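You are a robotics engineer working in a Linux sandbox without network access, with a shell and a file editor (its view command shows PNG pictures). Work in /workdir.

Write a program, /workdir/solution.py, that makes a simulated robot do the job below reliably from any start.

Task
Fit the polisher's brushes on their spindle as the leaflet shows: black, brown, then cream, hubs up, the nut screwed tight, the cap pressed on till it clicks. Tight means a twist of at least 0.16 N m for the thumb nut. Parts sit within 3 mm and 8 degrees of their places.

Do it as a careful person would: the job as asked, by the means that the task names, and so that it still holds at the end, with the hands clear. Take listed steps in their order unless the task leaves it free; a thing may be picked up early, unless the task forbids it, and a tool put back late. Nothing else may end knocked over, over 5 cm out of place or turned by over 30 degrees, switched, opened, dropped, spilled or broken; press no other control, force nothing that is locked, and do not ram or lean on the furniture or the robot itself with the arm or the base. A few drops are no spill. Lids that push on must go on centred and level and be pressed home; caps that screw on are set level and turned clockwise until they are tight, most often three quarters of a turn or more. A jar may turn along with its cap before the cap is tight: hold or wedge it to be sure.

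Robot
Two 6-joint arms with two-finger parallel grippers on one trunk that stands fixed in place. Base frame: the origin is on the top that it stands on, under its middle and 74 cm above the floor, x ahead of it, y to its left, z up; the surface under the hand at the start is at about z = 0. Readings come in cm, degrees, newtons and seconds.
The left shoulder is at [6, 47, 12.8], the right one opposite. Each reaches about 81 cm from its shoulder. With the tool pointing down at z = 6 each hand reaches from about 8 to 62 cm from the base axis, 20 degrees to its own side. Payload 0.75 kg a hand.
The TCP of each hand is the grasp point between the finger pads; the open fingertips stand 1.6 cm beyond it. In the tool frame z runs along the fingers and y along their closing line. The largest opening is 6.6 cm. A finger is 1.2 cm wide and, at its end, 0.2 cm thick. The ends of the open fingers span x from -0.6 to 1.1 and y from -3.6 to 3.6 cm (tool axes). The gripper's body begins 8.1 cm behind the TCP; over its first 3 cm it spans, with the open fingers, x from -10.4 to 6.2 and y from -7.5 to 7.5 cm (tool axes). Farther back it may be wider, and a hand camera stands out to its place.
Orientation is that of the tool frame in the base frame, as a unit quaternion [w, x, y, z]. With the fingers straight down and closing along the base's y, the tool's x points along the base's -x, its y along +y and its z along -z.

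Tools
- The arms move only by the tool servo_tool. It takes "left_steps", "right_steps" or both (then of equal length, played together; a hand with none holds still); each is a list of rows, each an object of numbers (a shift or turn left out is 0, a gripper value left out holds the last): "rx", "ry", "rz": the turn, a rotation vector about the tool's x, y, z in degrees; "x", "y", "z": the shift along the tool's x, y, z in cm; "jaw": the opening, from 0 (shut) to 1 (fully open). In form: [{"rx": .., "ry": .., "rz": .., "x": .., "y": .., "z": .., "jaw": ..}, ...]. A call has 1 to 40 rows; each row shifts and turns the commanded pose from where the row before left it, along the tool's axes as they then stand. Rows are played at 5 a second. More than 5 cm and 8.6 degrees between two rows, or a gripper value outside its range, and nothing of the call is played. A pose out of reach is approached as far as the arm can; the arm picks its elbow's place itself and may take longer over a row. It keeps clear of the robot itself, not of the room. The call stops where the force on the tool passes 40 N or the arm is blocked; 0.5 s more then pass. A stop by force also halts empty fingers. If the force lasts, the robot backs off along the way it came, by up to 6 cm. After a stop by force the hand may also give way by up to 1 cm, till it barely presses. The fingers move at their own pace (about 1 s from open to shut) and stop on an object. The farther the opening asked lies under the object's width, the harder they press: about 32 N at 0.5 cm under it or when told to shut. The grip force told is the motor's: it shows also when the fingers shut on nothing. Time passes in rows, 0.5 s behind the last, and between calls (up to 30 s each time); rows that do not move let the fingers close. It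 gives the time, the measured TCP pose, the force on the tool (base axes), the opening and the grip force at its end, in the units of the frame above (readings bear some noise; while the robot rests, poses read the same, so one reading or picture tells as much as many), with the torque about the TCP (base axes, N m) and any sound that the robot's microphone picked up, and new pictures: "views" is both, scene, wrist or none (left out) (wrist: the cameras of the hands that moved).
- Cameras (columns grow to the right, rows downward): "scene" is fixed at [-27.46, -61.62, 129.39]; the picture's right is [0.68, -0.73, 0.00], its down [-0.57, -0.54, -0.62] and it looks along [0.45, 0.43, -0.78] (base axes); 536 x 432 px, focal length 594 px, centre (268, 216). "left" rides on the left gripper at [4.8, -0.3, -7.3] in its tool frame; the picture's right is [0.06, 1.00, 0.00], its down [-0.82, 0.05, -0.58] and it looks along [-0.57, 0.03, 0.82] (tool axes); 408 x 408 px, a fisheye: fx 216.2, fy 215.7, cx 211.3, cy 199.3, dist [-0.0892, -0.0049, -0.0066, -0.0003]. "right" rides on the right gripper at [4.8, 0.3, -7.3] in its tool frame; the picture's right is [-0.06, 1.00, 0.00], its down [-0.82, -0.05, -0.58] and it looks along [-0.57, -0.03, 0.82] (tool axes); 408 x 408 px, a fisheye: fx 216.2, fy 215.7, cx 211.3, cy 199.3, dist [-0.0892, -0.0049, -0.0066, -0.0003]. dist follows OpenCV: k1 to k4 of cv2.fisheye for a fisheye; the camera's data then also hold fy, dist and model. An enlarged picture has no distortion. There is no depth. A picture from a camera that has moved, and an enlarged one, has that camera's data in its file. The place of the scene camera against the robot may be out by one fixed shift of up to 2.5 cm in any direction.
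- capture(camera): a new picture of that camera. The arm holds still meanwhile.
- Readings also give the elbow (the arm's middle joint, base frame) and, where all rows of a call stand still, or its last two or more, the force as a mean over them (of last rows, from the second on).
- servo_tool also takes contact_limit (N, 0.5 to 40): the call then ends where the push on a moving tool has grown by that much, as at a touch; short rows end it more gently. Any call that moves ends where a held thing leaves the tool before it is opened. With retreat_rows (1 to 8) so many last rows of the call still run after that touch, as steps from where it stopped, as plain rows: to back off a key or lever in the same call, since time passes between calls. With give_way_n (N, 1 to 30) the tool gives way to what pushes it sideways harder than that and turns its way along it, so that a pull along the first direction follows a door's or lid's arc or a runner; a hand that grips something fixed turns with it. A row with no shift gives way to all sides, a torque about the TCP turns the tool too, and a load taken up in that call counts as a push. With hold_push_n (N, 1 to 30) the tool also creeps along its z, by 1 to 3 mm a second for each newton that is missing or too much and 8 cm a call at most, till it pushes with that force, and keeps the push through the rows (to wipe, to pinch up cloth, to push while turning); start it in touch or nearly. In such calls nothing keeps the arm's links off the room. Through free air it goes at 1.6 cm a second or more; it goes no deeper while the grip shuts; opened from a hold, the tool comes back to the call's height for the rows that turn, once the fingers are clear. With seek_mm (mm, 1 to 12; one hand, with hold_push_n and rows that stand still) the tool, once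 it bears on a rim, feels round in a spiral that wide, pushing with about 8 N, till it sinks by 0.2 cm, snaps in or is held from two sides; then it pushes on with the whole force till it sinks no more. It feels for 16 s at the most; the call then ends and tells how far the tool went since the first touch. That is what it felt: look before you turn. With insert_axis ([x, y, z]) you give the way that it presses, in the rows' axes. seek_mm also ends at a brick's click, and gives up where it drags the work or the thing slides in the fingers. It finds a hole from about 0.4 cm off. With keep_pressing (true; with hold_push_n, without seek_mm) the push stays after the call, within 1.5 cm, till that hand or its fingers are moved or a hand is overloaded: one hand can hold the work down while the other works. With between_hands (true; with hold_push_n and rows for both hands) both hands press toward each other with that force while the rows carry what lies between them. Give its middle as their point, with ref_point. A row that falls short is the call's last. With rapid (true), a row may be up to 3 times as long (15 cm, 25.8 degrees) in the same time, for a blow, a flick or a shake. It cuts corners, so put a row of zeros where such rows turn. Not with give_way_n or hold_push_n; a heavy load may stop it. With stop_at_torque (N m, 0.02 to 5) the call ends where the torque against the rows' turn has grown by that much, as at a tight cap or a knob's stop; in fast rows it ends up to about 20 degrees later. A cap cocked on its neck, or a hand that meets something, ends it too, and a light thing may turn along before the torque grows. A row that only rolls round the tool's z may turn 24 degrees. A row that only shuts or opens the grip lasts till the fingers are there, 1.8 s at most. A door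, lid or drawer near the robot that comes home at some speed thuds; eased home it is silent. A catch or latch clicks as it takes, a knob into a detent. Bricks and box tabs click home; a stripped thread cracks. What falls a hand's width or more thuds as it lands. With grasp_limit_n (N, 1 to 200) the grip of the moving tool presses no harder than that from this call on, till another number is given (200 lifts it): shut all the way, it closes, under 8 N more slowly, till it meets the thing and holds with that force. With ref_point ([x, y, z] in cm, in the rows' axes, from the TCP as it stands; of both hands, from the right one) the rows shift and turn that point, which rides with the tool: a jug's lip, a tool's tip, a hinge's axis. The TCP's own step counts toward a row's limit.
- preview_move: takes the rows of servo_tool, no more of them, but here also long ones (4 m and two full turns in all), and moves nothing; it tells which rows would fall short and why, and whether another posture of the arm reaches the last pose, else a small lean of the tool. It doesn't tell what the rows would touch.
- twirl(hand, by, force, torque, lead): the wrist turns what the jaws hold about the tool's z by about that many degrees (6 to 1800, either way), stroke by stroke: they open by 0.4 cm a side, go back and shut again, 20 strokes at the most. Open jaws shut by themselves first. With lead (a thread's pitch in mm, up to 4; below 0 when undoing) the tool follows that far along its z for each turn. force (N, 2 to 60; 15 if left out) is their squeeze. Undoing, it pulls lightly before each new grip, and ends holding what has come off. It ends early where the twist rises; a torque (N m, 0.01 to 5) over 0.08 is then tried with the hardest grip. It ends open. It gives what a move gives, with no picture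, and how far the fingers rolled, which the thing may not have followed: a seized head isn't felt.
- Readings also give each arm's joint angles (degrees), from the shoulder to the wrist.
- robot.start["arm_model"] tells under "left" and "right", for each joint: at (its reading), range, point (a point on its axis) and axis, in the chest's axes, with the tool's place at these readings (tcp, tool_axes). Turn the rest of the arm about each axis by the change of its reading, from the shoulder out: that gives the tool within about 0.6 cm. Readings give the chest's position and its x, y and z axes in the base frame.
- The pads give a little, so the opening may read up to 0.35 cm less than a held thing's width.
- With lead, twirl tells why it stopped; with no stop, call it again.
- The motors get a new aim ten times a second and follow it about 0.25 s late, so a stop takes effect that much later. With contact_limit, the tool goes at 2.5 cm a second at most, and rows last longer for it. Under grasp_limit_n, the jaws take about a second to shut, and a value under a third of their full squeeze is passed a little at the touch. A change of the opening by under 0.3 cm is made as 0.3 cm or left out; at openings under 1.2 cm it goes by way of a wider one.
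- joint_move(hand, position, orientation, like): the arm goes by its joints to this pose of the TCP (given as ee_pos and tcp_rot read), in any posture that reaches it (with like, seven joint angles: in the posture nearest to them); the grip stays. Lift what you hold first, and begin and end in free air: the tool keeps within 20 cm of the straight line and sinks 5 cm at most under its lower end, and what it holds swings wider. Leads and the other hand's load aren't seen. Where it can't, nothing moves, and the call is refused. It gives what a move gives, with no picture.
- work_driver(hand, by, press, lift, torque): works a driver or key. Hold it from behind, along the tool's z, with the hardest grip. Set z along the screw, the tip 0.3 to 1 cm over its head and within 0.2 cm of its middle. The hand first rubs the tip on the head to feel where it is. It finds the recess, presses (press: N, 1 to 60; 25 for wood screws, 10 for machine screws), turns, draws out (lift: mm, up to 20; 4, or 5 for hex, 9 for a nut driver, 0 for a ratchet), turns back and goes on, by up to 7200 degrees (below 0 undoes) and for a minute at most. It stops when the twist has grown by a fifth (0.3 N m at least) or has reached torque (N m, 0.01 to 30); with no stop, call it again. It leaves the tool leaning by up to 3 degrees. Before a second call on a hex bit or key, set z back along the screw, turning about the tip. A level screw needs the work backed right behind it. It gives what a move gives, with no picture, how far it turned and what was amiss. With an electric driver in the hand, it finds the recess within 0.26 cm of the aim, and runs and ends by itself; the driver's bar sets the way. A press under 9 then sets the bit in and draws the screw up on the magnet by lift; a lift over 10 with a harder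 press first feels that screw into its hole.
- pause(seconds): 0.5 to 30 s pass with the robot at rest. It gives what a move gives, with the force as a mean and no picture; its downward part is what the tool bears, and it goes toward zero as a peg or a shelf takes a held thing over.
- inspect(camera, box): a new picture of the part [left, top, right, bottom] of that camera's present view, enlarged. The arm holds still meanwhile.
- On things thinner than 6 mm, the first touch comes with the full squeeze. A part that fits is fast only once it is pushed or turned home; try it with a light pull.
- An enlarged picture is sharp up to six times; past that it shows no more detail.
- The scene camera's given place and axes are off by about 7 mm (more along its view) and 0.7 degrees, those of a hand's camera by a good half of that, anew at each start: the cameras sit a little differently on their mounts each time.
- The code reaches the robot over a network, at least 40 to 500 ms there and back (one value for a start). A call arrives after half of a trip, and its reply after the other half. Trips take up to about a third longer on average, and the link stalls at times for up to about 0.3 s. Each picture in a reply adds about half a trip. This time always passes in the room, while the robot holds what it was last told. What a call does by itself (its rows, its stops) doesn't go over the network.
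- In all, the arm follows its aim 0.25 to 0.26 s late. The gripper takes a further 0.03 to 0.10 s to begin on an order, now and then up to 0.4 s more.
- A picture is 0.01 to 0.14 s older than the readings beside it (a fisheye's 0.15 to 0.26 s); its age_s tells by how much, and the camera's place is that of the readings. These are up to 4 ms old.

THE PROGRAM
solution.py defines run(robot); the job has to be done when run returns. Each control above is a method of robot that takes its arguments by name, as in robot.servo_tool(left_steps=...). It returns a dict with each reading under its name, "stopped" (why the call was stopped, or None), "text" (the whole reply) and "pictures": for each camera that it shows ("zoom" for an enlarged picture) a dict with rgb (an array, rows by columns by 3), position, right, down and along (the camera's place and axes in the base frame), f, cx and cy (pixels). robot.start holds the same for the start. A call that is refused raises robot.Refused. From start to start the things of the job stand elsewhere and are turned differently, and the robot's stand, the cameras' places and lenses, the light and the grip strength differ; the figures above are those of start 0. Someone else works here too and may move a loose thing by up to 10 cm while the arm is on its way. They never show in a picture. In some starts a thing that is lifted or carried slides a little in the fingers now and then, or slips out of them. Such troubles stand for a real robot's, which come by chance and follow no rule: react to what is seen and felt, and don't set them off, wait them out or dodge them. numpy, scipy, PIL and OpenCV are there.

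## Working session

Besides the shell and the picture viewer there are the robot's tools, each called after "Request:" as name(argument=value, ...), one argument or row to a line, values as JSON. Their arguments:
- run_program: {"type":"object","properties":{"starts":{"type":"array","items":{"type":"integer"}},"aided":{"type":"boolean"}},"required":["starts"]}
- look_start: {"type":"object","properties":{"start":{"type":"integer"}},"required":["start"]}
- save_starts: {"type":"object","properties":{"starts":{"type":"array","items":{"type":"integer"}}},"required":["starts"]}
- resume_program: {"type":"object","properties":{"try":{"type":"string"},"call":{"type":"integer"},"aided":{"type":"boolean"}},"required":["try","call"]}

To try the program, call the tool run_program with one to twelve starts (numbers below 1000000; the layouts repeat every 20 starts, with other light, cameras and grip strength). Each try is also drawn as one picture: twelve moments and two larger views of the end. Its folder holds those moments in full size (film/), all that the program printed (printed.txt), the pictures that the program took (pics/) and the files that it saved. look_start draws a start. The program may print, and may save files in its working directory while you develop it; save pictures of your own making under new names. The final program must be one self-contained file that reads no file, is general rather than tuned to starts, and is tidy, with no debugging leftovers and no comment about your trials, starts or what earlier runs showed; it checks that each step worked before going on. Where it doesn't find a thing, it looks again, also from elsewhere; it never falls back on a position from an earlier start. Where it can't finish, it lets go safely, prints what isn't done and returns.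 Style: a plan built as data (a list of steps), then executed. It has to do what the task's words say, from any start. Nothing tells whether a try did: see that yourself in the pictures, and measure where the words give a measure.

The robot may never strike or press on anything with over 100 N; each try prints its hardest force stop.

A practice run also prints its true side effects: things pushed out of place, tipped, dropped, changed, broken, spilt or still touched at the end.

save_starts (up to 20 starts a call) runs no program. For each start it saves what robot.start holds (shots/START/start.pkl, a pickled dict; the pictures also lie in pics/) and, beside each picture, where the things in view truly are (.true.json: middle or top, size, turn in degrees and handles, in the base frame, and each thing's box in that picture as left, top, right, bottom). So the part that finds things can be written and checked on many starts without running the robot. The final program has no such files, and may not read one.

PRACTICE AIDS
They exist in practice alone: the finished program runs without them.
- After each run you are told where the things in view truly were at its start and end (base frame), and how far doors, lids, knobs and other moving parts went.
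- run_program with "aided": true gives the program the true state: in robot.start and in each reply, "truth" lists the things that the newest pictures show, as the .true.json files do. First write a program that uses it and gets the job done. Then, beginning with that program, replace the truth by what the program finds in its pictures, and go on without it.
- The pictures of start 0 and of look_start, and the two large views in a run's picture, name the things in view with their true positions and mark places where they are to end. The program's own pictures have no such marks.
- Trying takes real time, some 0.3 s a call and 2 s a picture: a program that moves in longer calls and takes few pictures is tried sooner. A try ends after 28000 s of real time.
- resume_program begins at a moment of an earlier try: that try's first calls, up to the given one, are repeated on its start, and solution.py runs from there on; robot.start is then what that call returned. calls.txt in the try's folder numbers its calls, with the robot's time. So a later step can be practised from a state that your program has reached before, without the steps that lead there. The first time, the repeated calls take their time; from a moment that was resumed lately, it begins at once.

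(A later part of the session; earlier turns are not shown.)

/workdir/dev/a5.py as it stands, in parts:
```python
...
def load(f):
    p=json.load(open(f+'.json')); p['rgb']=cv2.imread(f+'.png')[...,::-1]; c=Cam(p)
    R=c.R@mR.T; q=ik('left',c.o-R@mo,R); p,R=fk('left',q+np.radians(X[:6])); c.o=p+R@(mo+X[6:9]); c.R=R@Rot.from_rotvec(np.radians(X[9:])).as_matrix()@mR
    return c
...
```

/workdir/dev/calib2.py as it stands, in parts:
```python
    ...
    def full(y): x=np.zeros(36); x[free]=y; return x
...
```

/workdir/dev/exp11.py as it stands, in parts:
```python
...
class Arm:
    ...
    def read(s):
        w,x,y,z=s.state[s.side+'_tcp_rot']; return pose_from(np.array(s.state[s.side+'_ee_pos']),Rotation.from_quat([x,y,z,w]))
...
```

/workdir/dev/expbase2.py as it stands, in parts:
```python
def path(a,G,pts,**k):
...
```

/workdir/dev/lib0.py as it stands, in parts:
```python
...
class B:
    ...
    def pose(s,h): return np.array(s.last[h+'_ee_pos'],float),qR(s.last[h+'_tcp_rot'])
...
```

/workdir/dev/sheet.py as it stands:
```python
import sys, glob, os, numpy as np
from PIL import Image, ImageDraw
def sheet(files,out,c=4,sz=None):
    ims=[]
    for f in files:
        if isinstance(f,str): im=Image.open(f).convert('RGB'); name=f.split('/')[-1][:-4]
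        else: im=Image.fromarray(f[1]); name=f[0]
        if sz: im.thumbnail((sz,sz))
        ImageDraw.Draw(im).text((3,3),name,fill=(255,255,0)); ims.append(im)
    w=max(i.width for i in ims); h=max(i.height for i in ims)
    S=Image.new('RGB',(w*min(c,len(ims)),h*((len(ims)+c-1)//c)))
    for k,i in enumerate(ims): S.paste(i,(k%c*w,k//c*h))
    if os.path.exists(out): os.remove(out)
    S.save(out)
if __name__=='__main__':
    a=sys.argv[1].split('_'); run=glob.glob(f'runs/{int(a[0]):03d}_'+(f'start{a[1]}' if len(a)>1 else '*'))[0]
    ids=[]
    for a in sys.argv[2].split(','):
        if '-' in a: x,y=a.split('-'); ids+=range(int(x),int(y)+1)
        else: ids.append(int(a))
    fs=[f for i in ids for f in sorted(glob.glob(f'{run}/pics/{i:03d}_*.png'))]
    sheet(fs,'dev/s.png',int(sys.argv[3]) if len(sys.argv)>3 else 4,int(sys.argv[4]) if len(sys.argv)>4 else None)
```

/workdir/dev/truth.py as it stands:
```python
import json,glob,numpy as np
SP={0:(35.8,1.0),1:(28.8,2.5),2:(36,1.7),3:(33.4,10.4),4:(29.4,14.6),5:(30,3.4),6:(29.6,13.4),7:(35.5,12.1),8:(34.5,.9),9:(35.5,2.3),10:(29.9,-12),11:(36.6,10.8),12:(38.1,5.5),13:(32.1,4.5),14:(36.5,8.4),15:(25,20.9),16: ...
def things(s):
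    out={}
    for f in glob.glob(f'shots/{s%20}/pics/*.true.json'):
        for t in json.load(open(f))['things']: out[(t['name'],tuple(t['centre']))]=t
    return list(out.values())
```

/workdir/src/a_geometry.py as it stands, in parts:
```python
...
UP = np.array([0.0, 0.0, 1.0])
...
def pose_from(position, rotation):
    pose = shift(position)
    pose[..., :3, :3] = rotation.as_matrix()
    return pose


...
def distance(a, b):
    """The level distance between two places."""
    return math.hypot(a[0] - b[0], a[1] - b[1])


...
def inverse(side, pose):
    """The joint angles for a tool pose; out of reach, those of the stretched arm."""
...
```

View /workdir/dev/s.png

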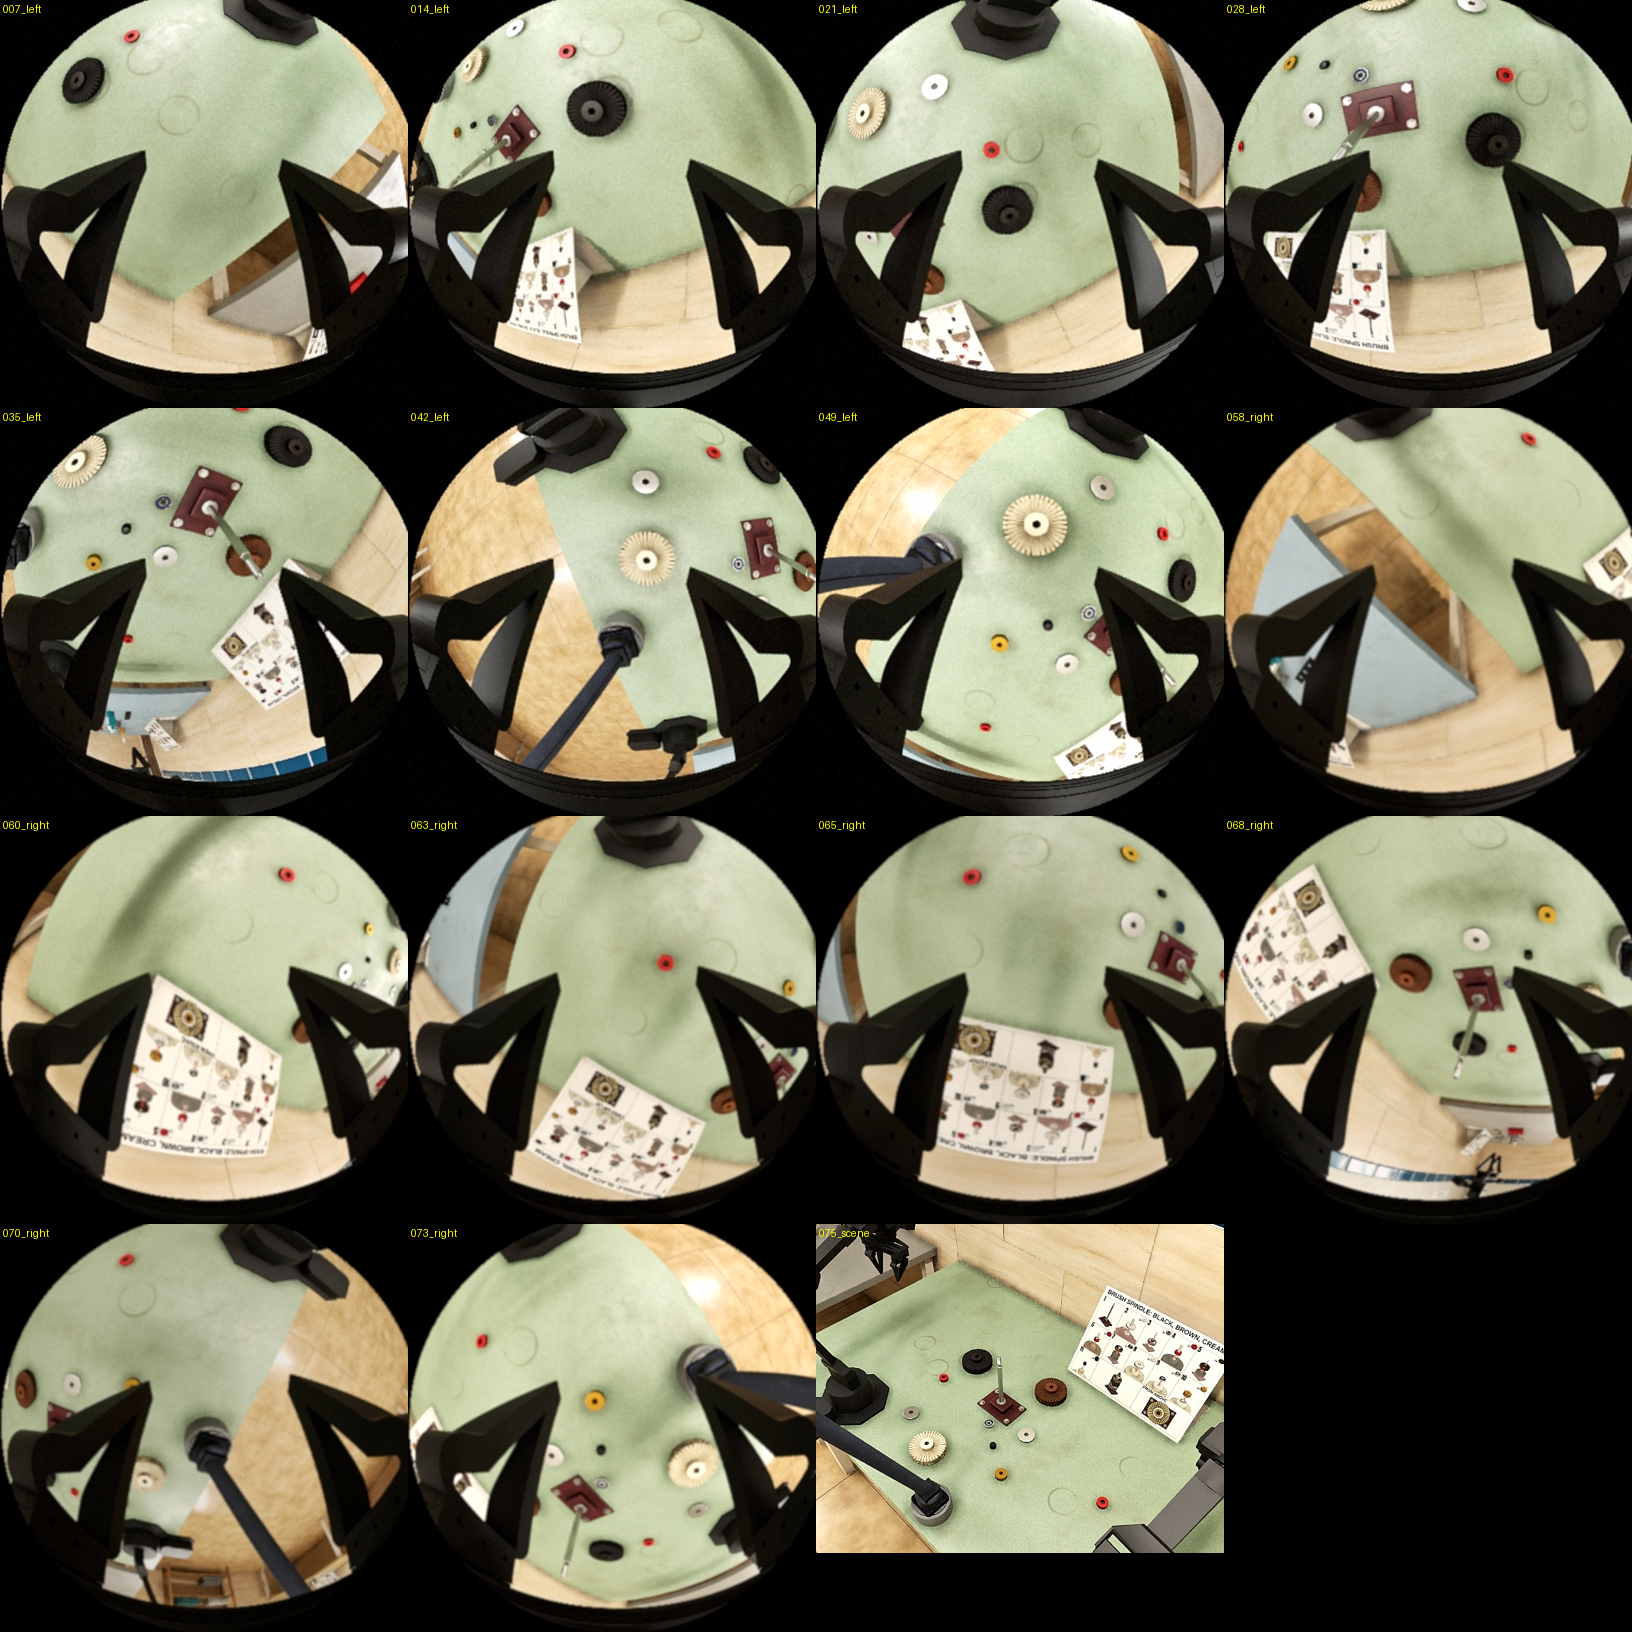

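```bash
cd /workdir && python3 -c "
import sys,glob; sys.path.insert(0,'dev')
from sheet import sheet
fs=[sorted(glob.glob(f'runs/021_start{s}/pics/*_scene.png'))[-1] for s in range(12)]
sheet(fs,'dev/s.png',3)
"
```

```text
(no output)
```

View /workdir/dev/s.png

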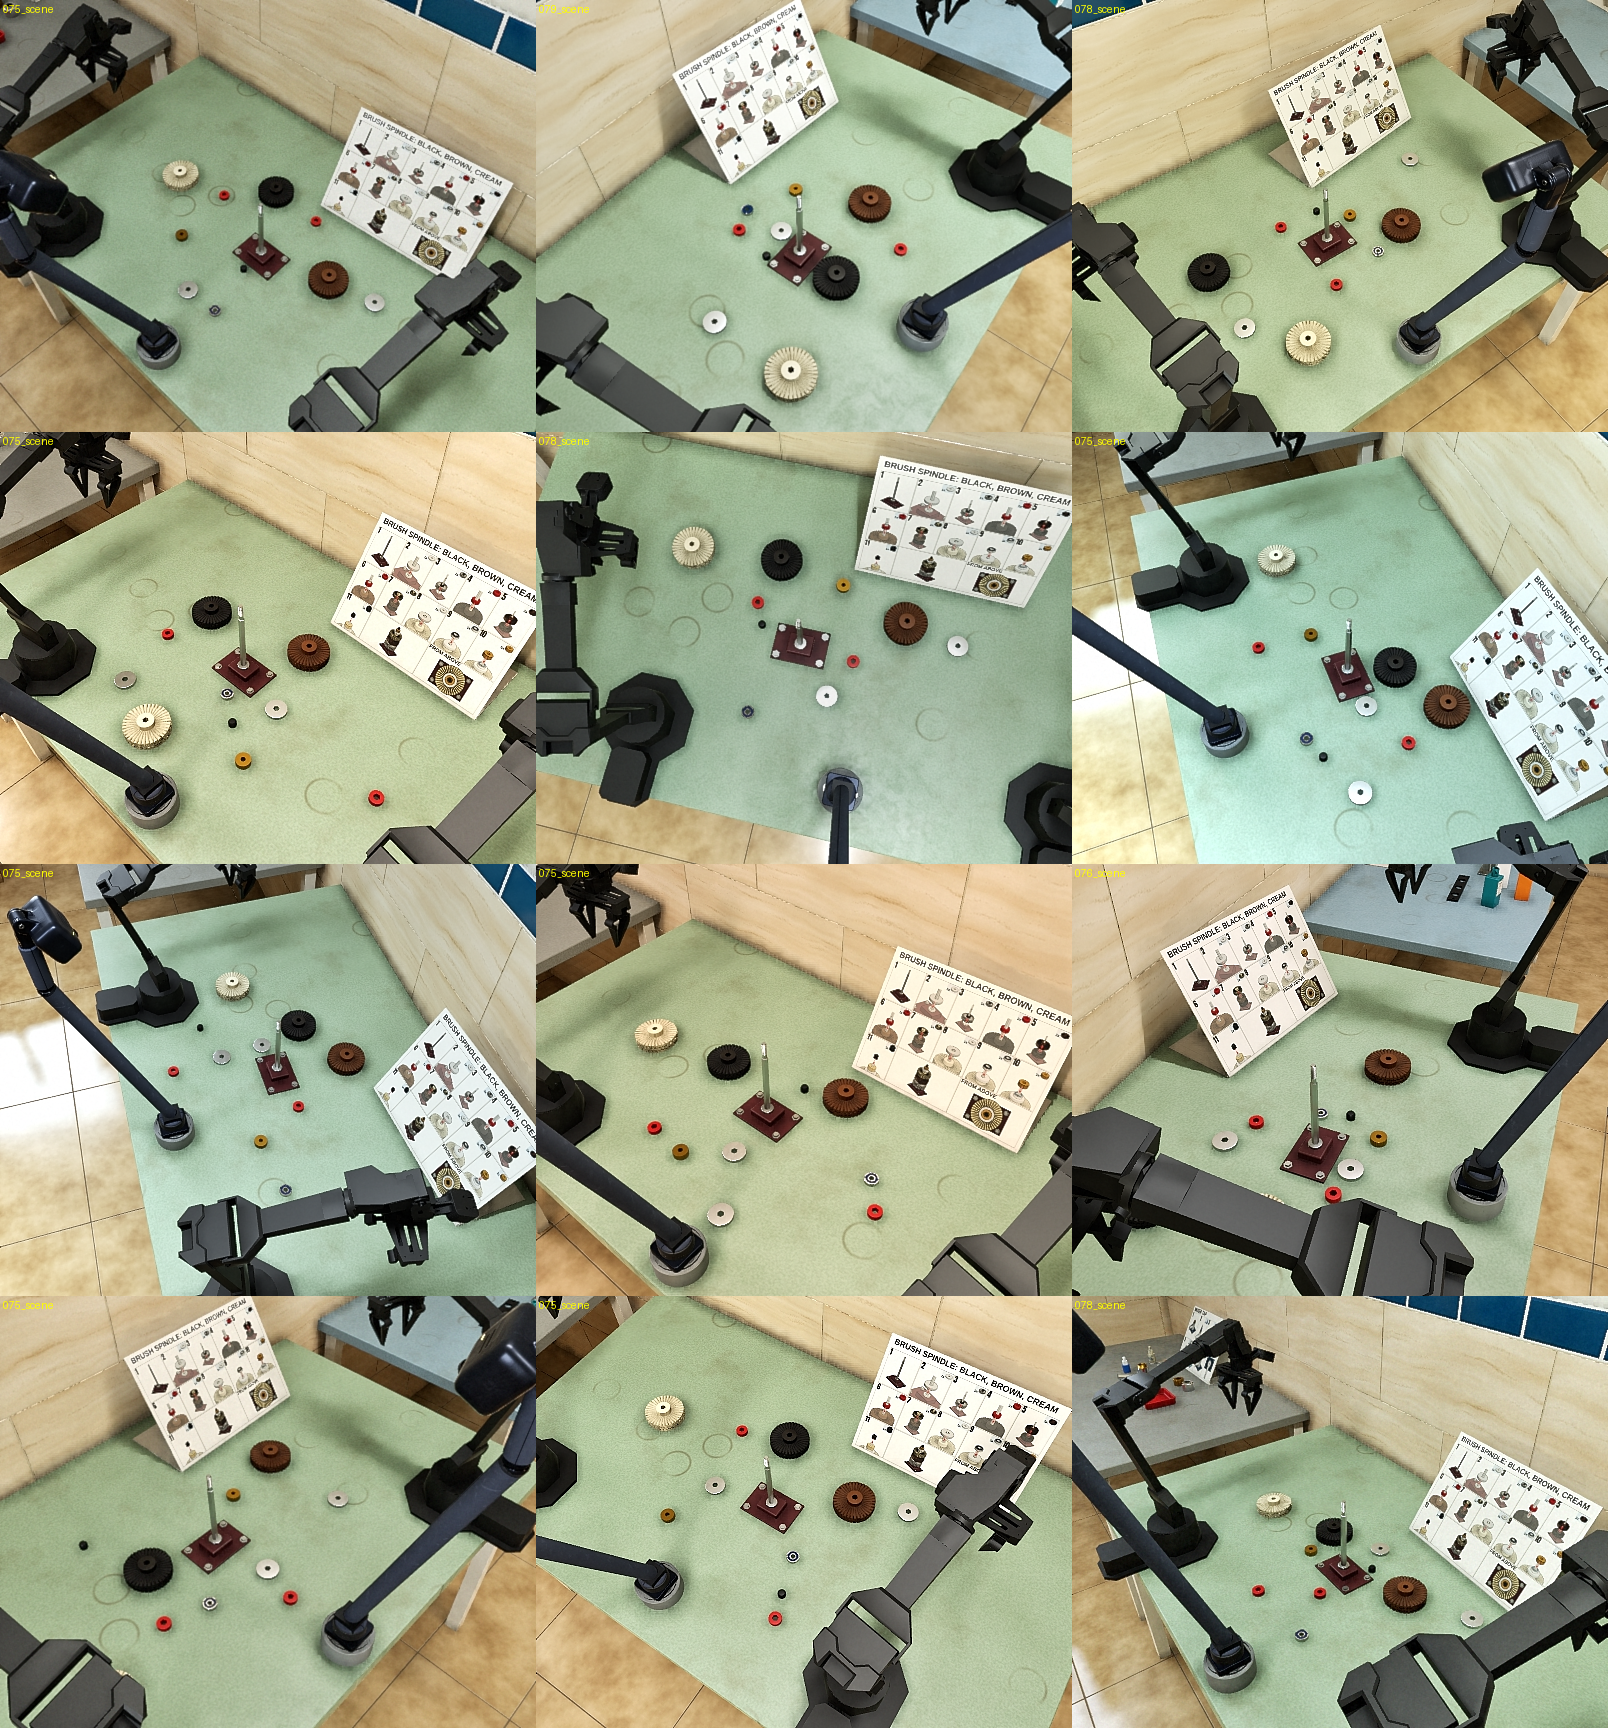

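```bash
cd /workdir && python3 -c "
import pickle,numpy as np
st,log,notes=pickle.load(open('runs/021_start3/log.pkl','rb'))
print(st.keys())
for k,p in st['pictures'].items(): print(k,{a:b for a,b in p.items() if a!='rgb'})
n,k,r=[l for l in log if l[0]=='capture'][2]
print(r.keys(),r['text']); print({a:b for a,b in r['pictures']['left'].items() if a!='rgb'}); print(r['truth'])
print([l for l in log if l[0]=='servo_tool'][3][2]['text'])
import sys; sys.path.insert(0,'dev')
from truth import *
for t in things(3): print({k:v for k,v in t.items() if k!='box'})
"; cat dev/calib2.py
```

```text
dict_keys(['stopped', 'text', 'clock', 'left_ee_pos', 'left_tcp_rot', 'left_wrist_force', 'left_torque', 'left_gripper_width', 'left_gripper_force', 'left_joint angles', 'left_elbow', 'right_ee_pos', 'right_tcp_rot', 'right_wrist_force', 'right_torque', 'right_gripper_width', 'right_gripper_force', 'right_joint angles', 'right_elbow', 'chest position', 'chest axes', 'truth', 'pictures', 'arm_model'])
scene {'position': array([-20.03, -47.08,  98.66]), 'right': array([ 0.6807, -0.7326,  0.    ]), 'down': array([-0.5502, -0.5112, -0.6603]), 'along': array([ 0.4838,  0.4495, -0.751 ]), 'f': 537.5, 'cx': 268.0, 'cy': 216.0, 'age_s': 0.037}
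right {'position': array([ 25.44, -46.82,  39.87]), 'right': array([ 6.080e-02,  9.982e-01, -6.000e-04]), 'down': array([ 0.8241, -0.0498,  0.5643]), 'along': array([ 0.5633, -0.0349, -0.8256]), 'f': 216.2, 'cx': 211.3, 'cy': 199.3, 'fy': 215.7, 'dist': array([-0.0892, -0.0049, -0.0066, -0.0003]), 'model': 'fisheye', 'age_s': 0.159}
left {'position': array([20.59, 13.65, 44.67]), 'right': array([-0.0576,  0.9983,  0.0057]), 'down': array([0.8193, 0.0441, 0.5717]), 'along': array([ 0.5705,  0.0377, -0.8204]), 'f': 216.2, 'cx': 211.3, 'cy': 199.3, 'fy': 215.7, 'dist': array([-0.0892, -0.0049, -0.0066, -0.0003]), 'model': 'fisheye', 'age_s': 0.198}
dict_keys(['stopped', 'text', 'taken', 'truth', 'pictures']) taken
{'position': array([21.82, 33.03, 38.87]), 'right': array([0.3918, 0.8959, 0.2095]), 'down': array([ 0.7864, -0.4443,  0.4292]), 'along': array([ 0.4776, -0.0035, -0.8786]), 'f': 216.2, 'cx': 211.3, 'cy': 199.3, 'fy': 215.7, 'dist': array([-0.0892, -0.0049, -0.0066, -0.0003]), 'model': 'fisheye', 'age_s': 0.194}
[{'name': 'brush flange', 'centre': [14.9, 29.2, 0.5], 'size': [5.0, 5.0, 0.9], 'yaw': -46.0, 'tilt': 0, 'foot_top_z': [0.0, 0.9]}, {'name': 'wheel brush', 'centre': [43.6, 30.5, 1.8], 'size': [10.4, 10.1, 3.6], 'yaw': 117.0, 'tilt': 0, 'foot_top_z': [0.0, 3.6]}, {'name': 'spacer ring', 'centre': [31.0, 33.2, 0.6], 'size': [3.0, 3.0, 1.2], 'yaw': -11.0, 'tilt': 0, 'foot_top_z': [0.0, 1.2]}, {'name': 'wheel brush', 'centre': [50.3, 3.3, 1.8], 'size': [10.4, 10.1, 3.6], 'yaw': -52.0, 'tilt': 0, 'foot_top_z': [0.0, 3.6]}, {'name': 'spacer ring', 'centre': [30.6, -30.9, 0.6], 'size': [3.0, 3.0, 1.2], 'yaw': -26.0, 'tilt': 0, 'foot_top_z': [0.0, 1.2]}, {'name': 'wheel brush', 'centre': [10.2, 14.8, 1.8], 'size': [10.4, 10.1, 3.6], 'yaw': -65.0, 'tilt': 0, 'foot_top_z':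 [0.0, 3.6]}, {'name': 'brush flange', 'centre': [32.9, -2.1, 0.5], 'size': [5.0, 5.0, 0.9], 'yaw': 15.0, 'tilt': 0, 'foot_top_z': [0.0, 0.9]}, {'name': 'ball bearing', 'centre': [28.3, 8.9, 0.5], 'size': [3.0, 3.0, 0.9], 'yaw': 3.0, 'tilt': 0, 'foot_top_z': [0.0, 0.9]}, {'name': 'thumb nut', 'centre': [18.6, -6.0, 0.7], 'size': [3.4, 3.4, 1.4], 'yaw': -41.0, 'tilt': 0, 'foot_top_z': [0.0, 1.4]}, {'name': 'end cap', 'centre': [23.6, 2.3, 0.8], 'size': [1.9, 1.9, 1.6], 'yaw': 179.0, 'tilt': 0, 'foot_top_z': [0.0, 1.6]}]
clock: 6.8
left_ee_pos: [34.98, 54.83, 31.07]
left_tcp_rot: [-0.041, -0.343, 0.938, -0.014]
left_wrist_force: [0.5, 0.6, -2.0]
left_torque: [-0.04, -0.05, -0.02]
left_gripper_width: 6.59
left_gripper_force: 0.1
left_joint angles: [-16.4, -6.3, 0.0, 81.5, 2.0, 109.5, 24.4]
left_elbow: [8.51, 47.71, 43.32]
right_ee_pos: [30.08, -46.99, 32.47]
right_tcp_rot: [-0.006, 0.001, 1.0, 0.0]
right_wrist_force: [0.3, 0.1, 0.8]
right_torque: [0.02, 0.05, 0.0]
right_gripper_width: 6.59
right_gripper_force: 0.0
right_joint angles: [0.0, -19.1, 0.0, 90.9, 0.1, 108.9, 0.1]
right_elbow: [1.8, -47.0, 43.09]
left joints allow a turn about the tool's z of: [200.0, -150.0]
chest position: [-0.0, 0.01, 12.79]
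chest axes: [[1.0, 0.0, 0.0], [0.0, 1.0, 0.0], [0.0, 0.0, 1.0]]
{'name': 'brush flange', 'centre': [14.9, 29.2, 0.5], 'size': [5.0, 5.0, 0.9], 'yaw': -46.0, 'tilt': 0, 'foot_top_z': [0.0, 0.9]}
{'name': 'wheel brush', 'centre': [43.6, 30.5, 1.8], 'size': [10.4, 10.1, 3.6], 'yaw': 117.0, 'tilt': 0, 'foot_top_z': [0.0, 3.6]}
{'name': 'spacer ring', 'centre': [31.0, 33.2, 0.6], 'size': [3.0, 3.0, 1.2], 'yaw': -11.0, 'tilt': 0, 'foot_top_z': [0.0, 1.2]}
{'name': 'wheel brush', 'centre': [50.3, 3.3, 1.8], 'size': [10.4, 10.1, 3.6], 'yaw': -52.0, 'tilt': 0, 'foot_top_z': [0.0, 3.6]}
{'name': 'spacer ring', 'centre': [30.6, -30.9, 0.6], 'size': [3.0, 3.0, 1.2], 'yaw': -26.0, 'tilt': 0, 'foot_top_z': [0.0, 1.2]}
{'name': 'wheel brush', 'centre': [10.2, 14.8, 1.8], 'size': [10.4, 10.1, 3.6], 'yaw': -65.0, 'tilt': 0, 'foot_top_z': [0.0, 3.6]}
{'name': 'brush flange', 'centre': [32.9, -2.1, 0.5], 'size': [5.0, 5.0, 0.9], 'yaw': 15.0, 'tilt': 0, 'foot_top_z': [0.0, 0.9]}
{'name': 'ball bearing', 'centre': [28.3, 8.9, 0.5], 'size': [3.0, 3.0, 0.9], 'yaw': 3.0, 'tilt': 0, 'foot_top_z': [0.0, 0.9]}
{'name': 'thumb nut', 'centre': [18.6, -6.0, 0.7], 'size': [3.4, 3.4, 1.4], 'yaw': -41.0, 'tilt': 0, 'foot_top_z': [0.0, 1.4]}
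{'name': 'end cap', 'centre': [23.6, 2.3, 0.8], 'size': [1.9, 1.9, 1.6], 'yaw': 179.0, 'tilt': 0, 'foot_top_z': [0.0, 1.6]}
import sys; sys.path.insert(0,'dev')
from calib1 import *
D=pickle.load(open('dev/cal1.pkl','rb'))
for d in D:
    p,R=fk('left',d['q']); d['mo']=R.T@(d['c'].o-p); d['mR']=R.T@d['c'].R
mo=np.mean([d['mo'] for d in D],0); mR=Rot.from_matrix([d['mR'] for d in D]).mean().as_matrix(); print(mo,mR.round(4).tolist())
for d in D:
    R=d['c'].R@mR.T; d['qi']=ik('left',d['c'].o-R@mo,R)
def torque(q):
    p,R,O,A=fk('left',q,True); e,w=O[2],O[4]
    ms=[(.8,(O[0]+e)/2+(e-O[0])*.2,2),(.75,(e+w)/2,4),(.9,w+R[:,2]*7+R[:,0]*-1.,6)]
    return np.array([sum(np.cross(c-O[j],[0,0,-9.81*m])@A[j] for m,c,n in ms if j<n) for j in range(6)])/100
for d in D: d['tau']=torque(d['qi'])
def camof(d,x):
    dq=x[:6]+x[12:18]*d['tau']+x[18:24]*np.tanh(d['tau']/.05)+x[24:30]*np.sign(d['q']-d['qp'])+x[30:36]*(d['qi']-np.radians([-45,0,100,0,60,0]))
    p,R=fk('left',d['qi']+np.radians(dq)); c=copy.copy(d['c']); c.o=p+R@(mo+x[6:9]); c.R=R@Rot.from_rotvec(np.radians(x[9:12])).as_matrix()@mR
    return c
D=[d for d in D if d['obs']]
def lin(x):
    for d in D:
        c=camof(d,x); d['P']=np.array([t['centre'] for t,u,a in d['obs']]); d['U']=np.array([u-hull(c,t)[0] for t,u,a in d['obs']])+c.proj(d['P'])
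lin(np.zeros(36))
def res(x): return np.concatenate([(camof(d,x).proj(d['P'])-d['U']).ravel() for d in D])
for name,free in [('off',list(range(6))),('off+mount',list(range(12))),('+compl',list(range(18))),('+backl g',list(range(24))),('+dir',list(range(18))+list(range(24,30))),('+gain',list(range(18))+list(range(30,36))),('all',list(range(36)))]:
    def full(y): x=np.zeros(36); x[free]=y; return x
    r=least_squares(lambda y:np.r_[res(full(y)),y*.2],np.zeros(len(free)),loss='soft_l1',f_scale=.7)
    e=res(full(r.x)); print(name,'med',np.median(np.abs(e)).round(2),'p90',np.percentile(np.abs(e),90).round(2)); print(full(r.x).reshape(6,6)[[any(j in free for j in range(6*i,6*i+6)) for i in range(6)]])
```

```bash
cd /workdir && cat > dev/v0.py <<'EOF'
import sys,pickle,glob; sys.path.insert(0,'dev')
exec(open('src/a_geometry.py').read())
from truth import *
from sheet import sheet
np.set_printoptions(precision=2,suppress=True,linewidth=200)
class View:
    def __init__(s,p):
        s.rgb=p['rgb']; s.image=np.log(p['rgb']+8.0).astype(np.float32)
        s.pose=pose_from(p['position'],Rotation.from_matrix(np.array([p['right'],p['down'],p['along']]).T))
        s.f=np.array([p['f'],p.get('fy',p['f'])]); s.c=np.array([p['cx'],p['cy']]); s.dist=p.get('dist') if p.get('model')=='fisheye' else None
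    def project(s,P):
        q=(np.asarray(P)-s.pose[:3,3])@s.pose[:3,:3]
        if s.dist is None: return q[...,:2]/np.maximum(q[...,2:],1e-3)*s.f+s.c
        r=np.linalg.norm(q[...,:2],axis=-1,keepdims=True)+1e-9; t=np.minimum(np.arctan2(r,q[...,2:]),1.35)
        return q[...,:2]/r*t*np.polyval([*s.dist[::-1],1],t*t)*s.f+s.c
def toolread(r,side):
    w,x,y,z=r[side+'_tcp_rot']; return pose_from(np.array(r[side+'_ee_pos']),Rotation.from_quat([x,y,z,w]))
def load(s,run=21):
    st,log,notes=pickle.load(open(f'runs/{run:03d}_start{s}/log.pkl','rb')); out={}
    for side in ('left','right'):
        mount=np.linalg.inv(toolread(st,side))@View(st['pictures'][side]).pose
        vs=[View(r['pictures'][side]) for n,k,r in log if n=='capture' and k['camera']==side]
        for v in vs: v.joints=inverse(side,v.pose@np.linalg.inv(mount)); v.side=side
        out[side]=(mount,vs)
    return out
if __name__=='__main__':
    ims=[]
    for s in (0,4,5,11):
        for side,(m,vs) in load(s).items():
            st=np.array([v.rgb for v in vs]); med=np.median(st,0).astype(np.uint8); mx=np.sort(st,0)[-2]
            ims.append((f'{s}{side}',cv2.resize((255*(mx[100:300,60:360]/255.)**.6).astype(np.uint8),None,fx=1.6,fy=1.6)))
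    sheet(ims,'dev/s.png',3)
EOF
python3 dev/v0.py
```

```text
(no output)
```

View /workdir/dev/s.png

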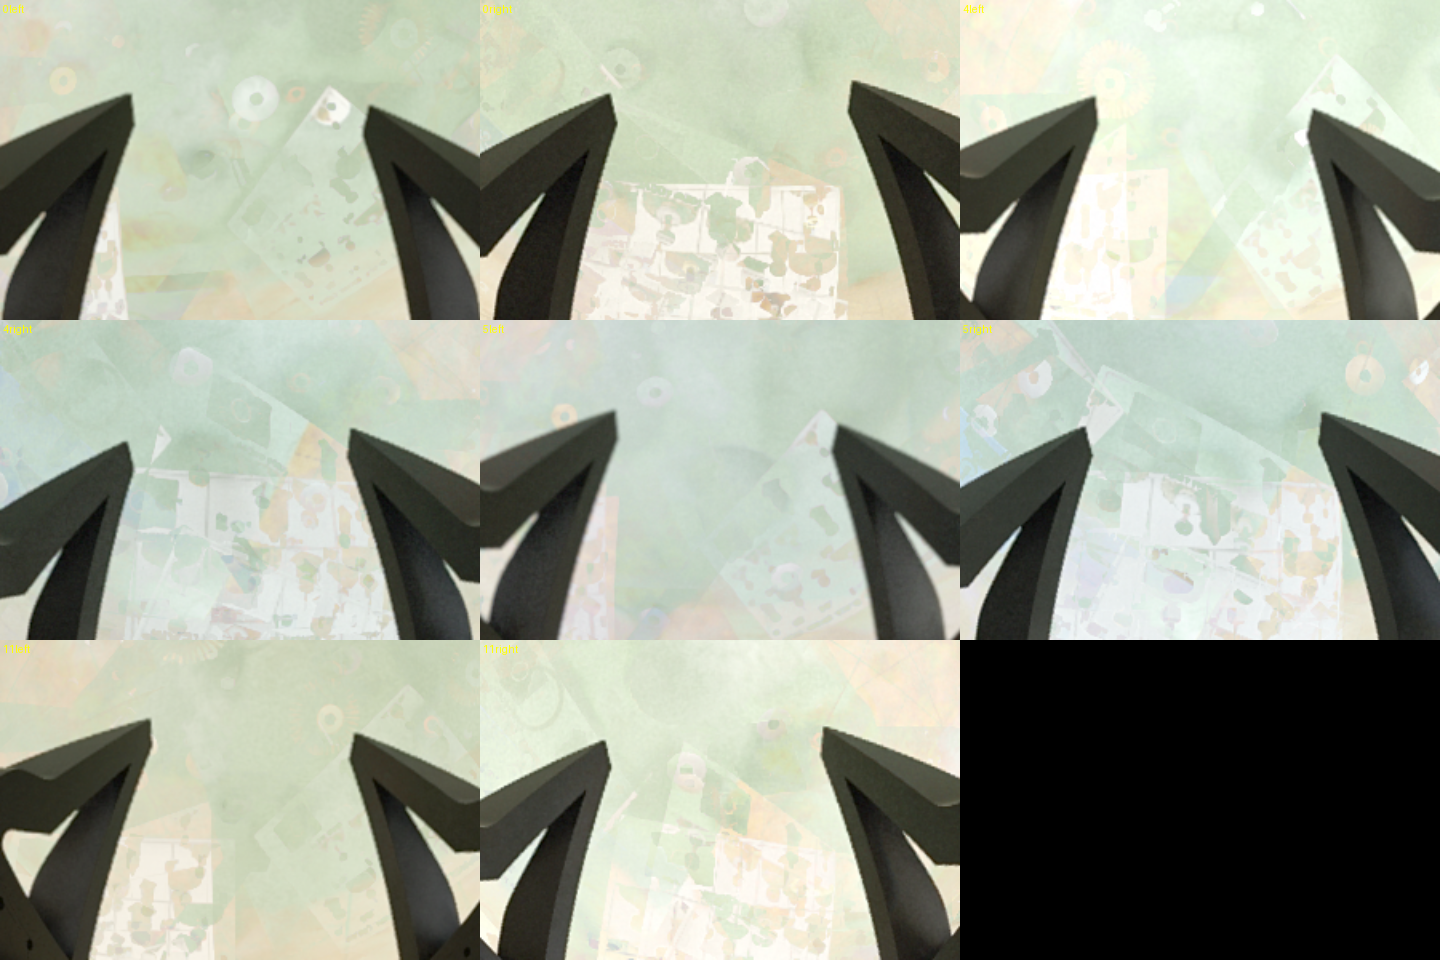

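```bash
cd /workdir && cat > dev/v1.py <<'EOF'
exec(open('dev/v0.py').read().split("if __name__")[0])
CELL=0.25
XS=np.arange(-12,80,CELL); YS=np.arange(-75,75,CELL)
GRID=np.stack(np.broadcast_arrays(XS[:,None],YS[None,:],0.0),-1)
def fingers(vs):
    light=np.sort([v.rgb.mean(-1) for v in vs],0)[-2]
    clear=(light>.6*np.median(light[50:130,130:290])).astype(np.uint8)
    n,lab=cv2.connectedComponents(clear)
    return (lab==lab[100,204]).astype(np.uint8)
def top(v,z=1.0):
    P=GRID+z*UP; uv=v.project(P).astype(np.float32)
    im=cv2.remap(v.image,uv,None,cv2.INTER_LINEAR); d=v.pose[:3,3]-P
    ok=(cv2.remap(v.clear,uv,None,cv2.INTER_NEAREST)>0)&(np.hypot(d[...,0],d[...,1])<1.35*d[...,2])
    return im,ok
def feats(im): return np.stack([im.mean(-1),im[...,0]-im[...,1],im[...,1]-im[...,2]],-1)
def blur(a,s):
    small=cv2.resize(a.astype(np.float32),None,fx=.25,fy=.25,interpolation=cv2.INTER_AREA)
    return cv2.resize(cv2.GaussianBlur(small,(0,0),s/CELL/4),a.shape[1::-1])
def norm(v):
    im,ok=top(v); F=feats(im); green=(F[...,2]-F[...,1])/2*0-F[...,1]
    zone=ok&(GRID[...,0]>5)&(GRID[...,0]<50)&(abs(GRID[...,1])<60)
    ref=np.median(F[zone],0); D=F-ref
    tab=ok&(abs(D[...,0])<.6)&(abs(D[...,1])<.09)&(abs(D[...,2])<.15)
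    for it in range(2):
        loc=ref+blur((F-ref)*tab[...,None],4)/(blur(tab,4)[...,None]+.02); D=F-loc
        tab=ok&(D[...,0]>-.6)&(D[...,0]<.15)&(abs(D[...,1])<.05)&(abs(D[...,2])<.12)
    return D,ok,tab,ref
def prep(s):
    L=load(s)
    for side,(m,vs) in L.items():
        c=cv2.erode(fingers(vs),np.ones((5,5)),borderValue=0)
        for v in vs: v.clear=c
    return L
if __name__=='__main__':
    ims=[]
    for s,side,i in [(0,'left',3),(4,'left',4),(4,'right',6),(5,'left',2),(11,'right',4),(8,'left',6)]:
        v=prep(s)[side][1][i]; D,ok,tab,ref=norm(v); print(ref)
        a=np.clip(128+D*[100,400,300],0,255).astype(np.uint8)*ok[...,None]
        ims+=[(f'{s}{side}',np.exp(top(v)[0]).clip(0,255).astype(np.uint8)*ok[...,None]),('',a),('',np.repeat((tab*255+(ok&~tab)*0+~ok*100).astype(np.uint8)[...,None],3,-1))]
    sheet(ims,'dev/s.png',3,520)
EOF
python3 dev/v1.py
```

```text
[ 5.15 -0.11  0.2 ]
[ 5.35 -0.1   0.13]
[ 5.15 -0.16  0.14]
[ 5.17 -0.11  0.09]
[ 5.37 -0.07  0.16]
[ 5.16 -0.11  0.17]
```

View /workdir/dev/s.png

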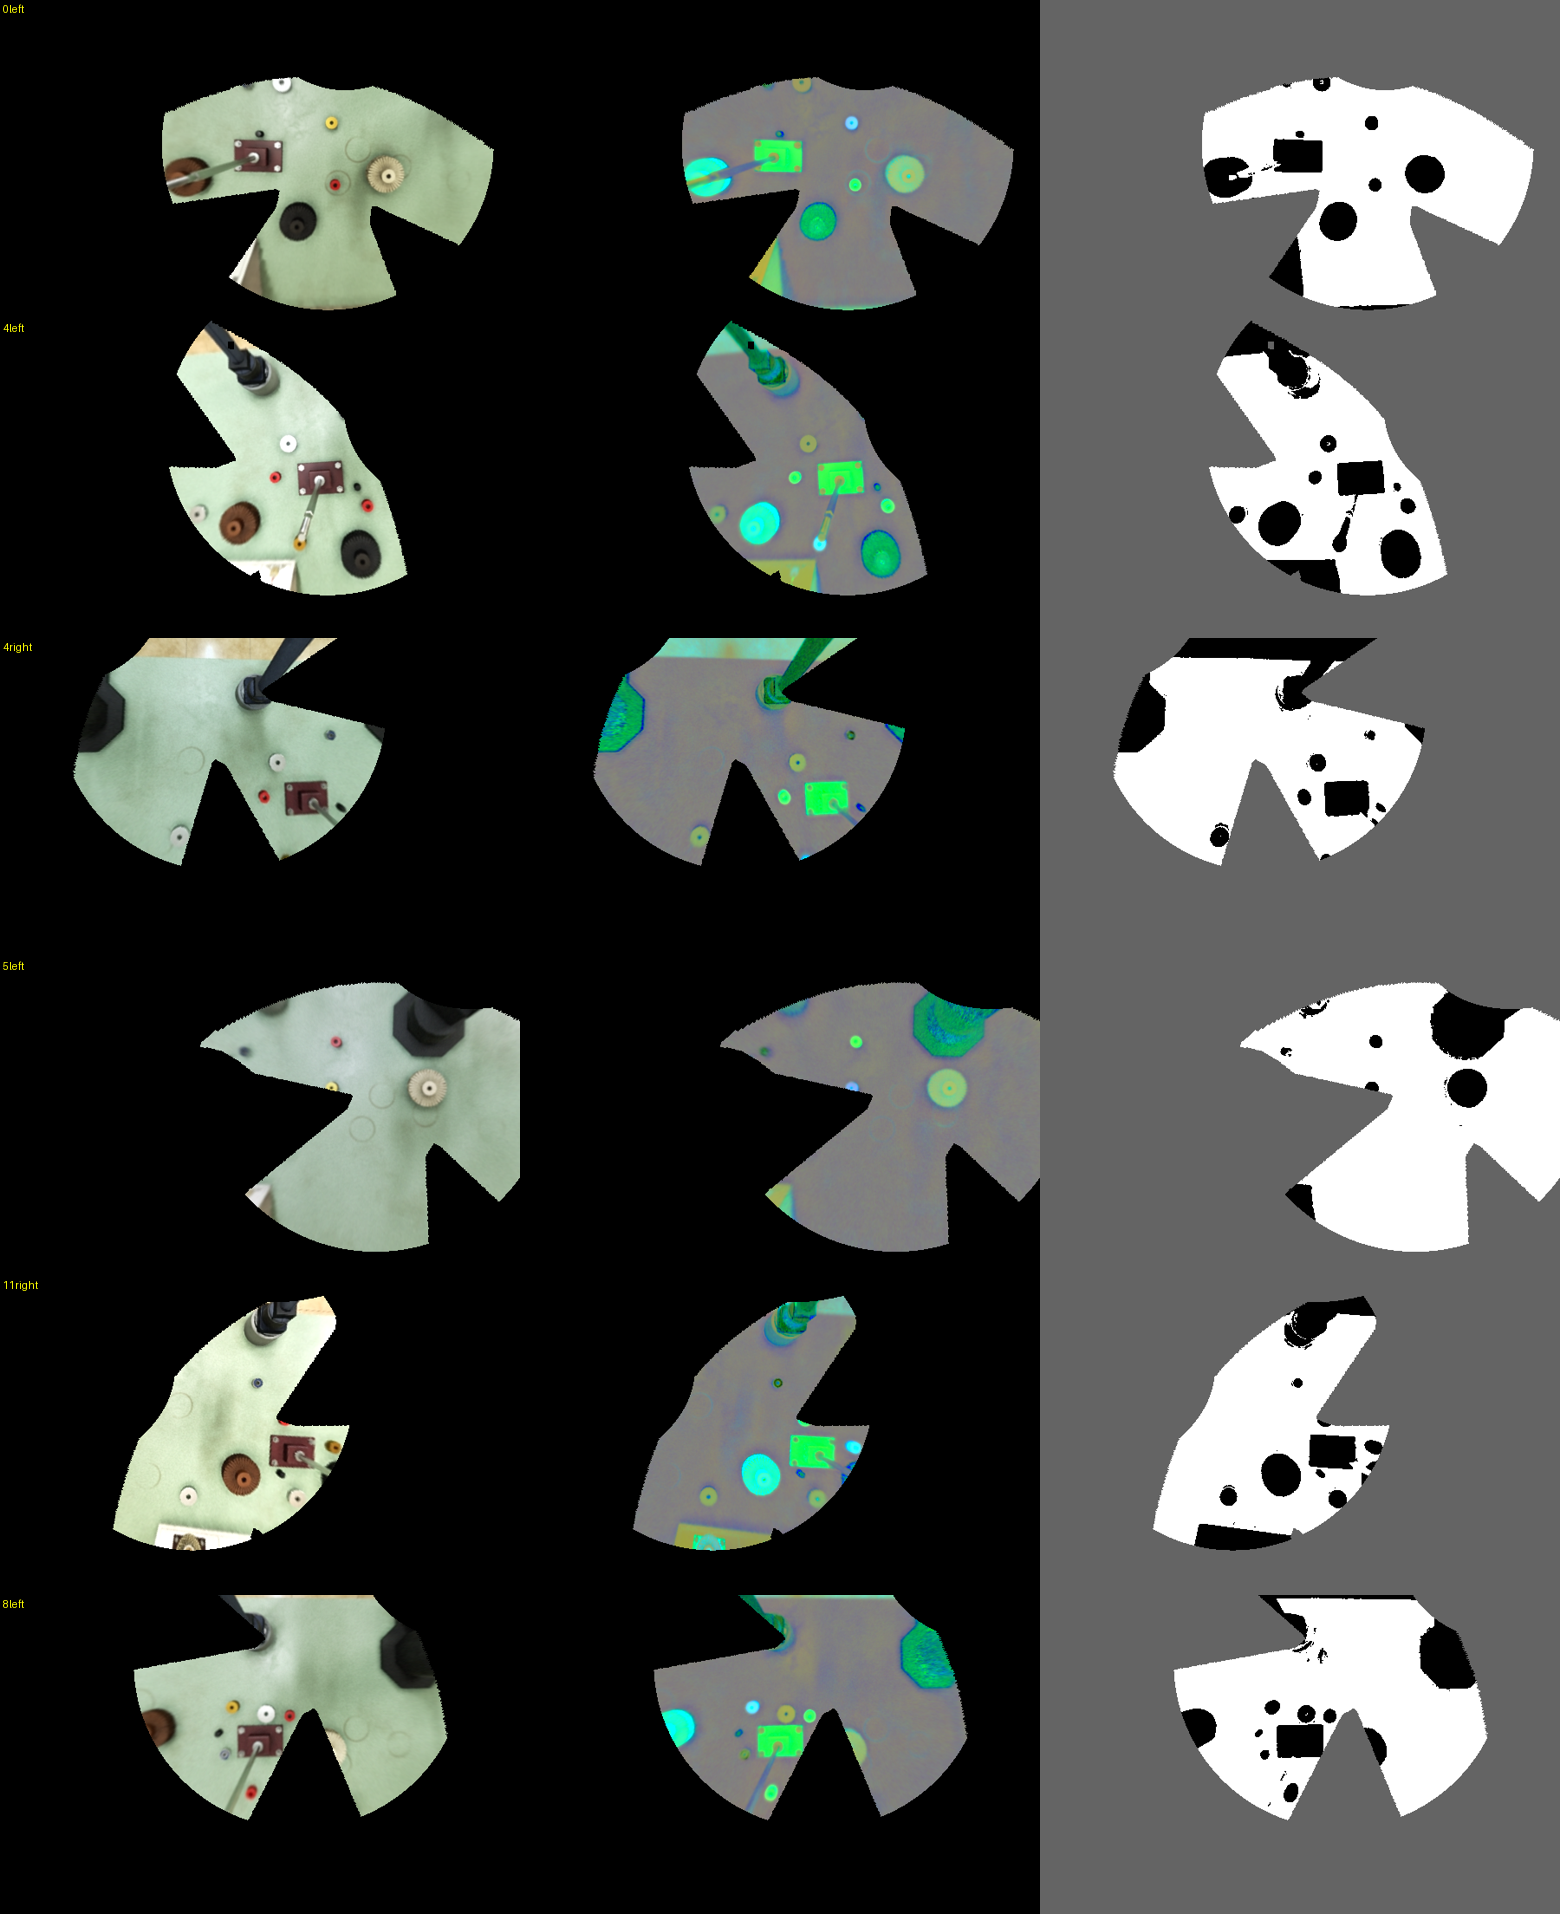

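```bash
cd /workdir && cat > dev/v2.py <<'EOF'
exec(open('dev/v1.py').read().split("if __name__=='__main__':\n    ims")[0])
from scipy import ndimage
def truth_parts(s):
    T=things(s); out=[]
    br=[t for t in T if t['name']=='wheel brush']
    for t in T:
        k={'brush flange':'flange','spacer ring':'spacer','ball bearing':'bearing','thumb nut':'nut','end cap':'cap','wheel brush':'brush'}.get(t['name'])
        if k: out.append((k,np.array(t['centre'][:2]),t['yaw']))
    return out
def cands(v):
    D,ok,tab,ref=norm(v)
    blob=(ok&~tab)
    lab,n=ndimage.label(~blob); small=np.bincount(lab.ravel())<3/CELL**2; blob|=small[lab]
    dist=cv2.GaussianBlur(cv2.distanceTransform(blob.astype(np.uint8),cv2.DIST_L2,cv2.DIST_MASK_PRECISE),(0,0),1)*CELL
    pk=np.argwhere((dist>.45)&(dist==ndimage.maximum_filter(dist,7))); out=[]
    a=np.linspace(0,2*np.pi,24,endpoint=False); ring=np.stack([np.cos(a),np.sin(a)],1)/CELL
    def at(A,c,r):
        i=np.clip(np.round(c+r*ring).astype(int),0,np.array(tab.shape)-1); return A[i[:,0],i[:,1]]
    for c in pk:
        r=dist[tuple(c)]
        col=np.median(np.concatenate([at(D,c,r*f) for f in (.5,.65,.8)]),0)
        out.append((GRID[tuple(c)][:2],r,col,at(tab,c,r*1.25+.9).mean(),at(ok,c,r+.7).mean()))
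    return out
if __name__=='__main__':
    R=[]
    for s in range(12):
        T=truth_parts(s); print(s,len(T),end='; ')
        for side,(m,vs) in prep(s).items():
            for i,v in enumerate(vs):
                for p,r,col,free,vis in cands(v):
                    if vis<1 or free<.4: continue
                    d=[np.linalg.norm(p-t[1]) for t in T]; j=np.argmin(d)
                    R.append((s,side,i,T[j][0] if d[j]<4.5 else ('plate' if distance(p,SP[s])<6 else 'none'),d[j],p,r,col,free))
    pickle.dump(R,open('dev/c.pkl','wb'))
    W=500; img=np.full((2*W,3*W,3),255,np.uint8); C=dict(flange=(120,120,120),spacer=(255,0,0),bearing=(0,0,255),nut=(220,180,0),cap=(0,0,0),brush=(150,80,0),plate=(200,0,200),none=(0,200,0))
    for s,side,i,k,d,p,r,col,free in R:
        f=[(r/6,1-(col[0]+3)/4),(r/6,1-(col[1]+.3)/2.1),(r/6,1-(col[2]+.7)/2.2),((col[1]+.3)/2.1,1-(col[2]+.7)/2.2),((col[0]+3)/4,1-(col[1]+.3)/2.1),(r/6,1.02-free)]
        for j,(x,y) in enumerate(f): cv2.circle(img,(int((j%3+x)*W),int((j//3+y)*W)),2,C[k],-1)
    img[W]=0; img[:,W]=0; img[:,2*W]=0
    sheet([('r-L r-rg r-gb / rg-gb L-rg r-free',img)],'dev/s.png')
EOF
time python3 dev/v2.py
```

```text
0 10; 1 10; 2 10; 3 10; 4 10; 5 10; 6 10; 7 10; 8 10; 9 10; 10 10; 11 10; 
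real	0m8.957s
user	0m9.179s
sys	0m0.553s
```

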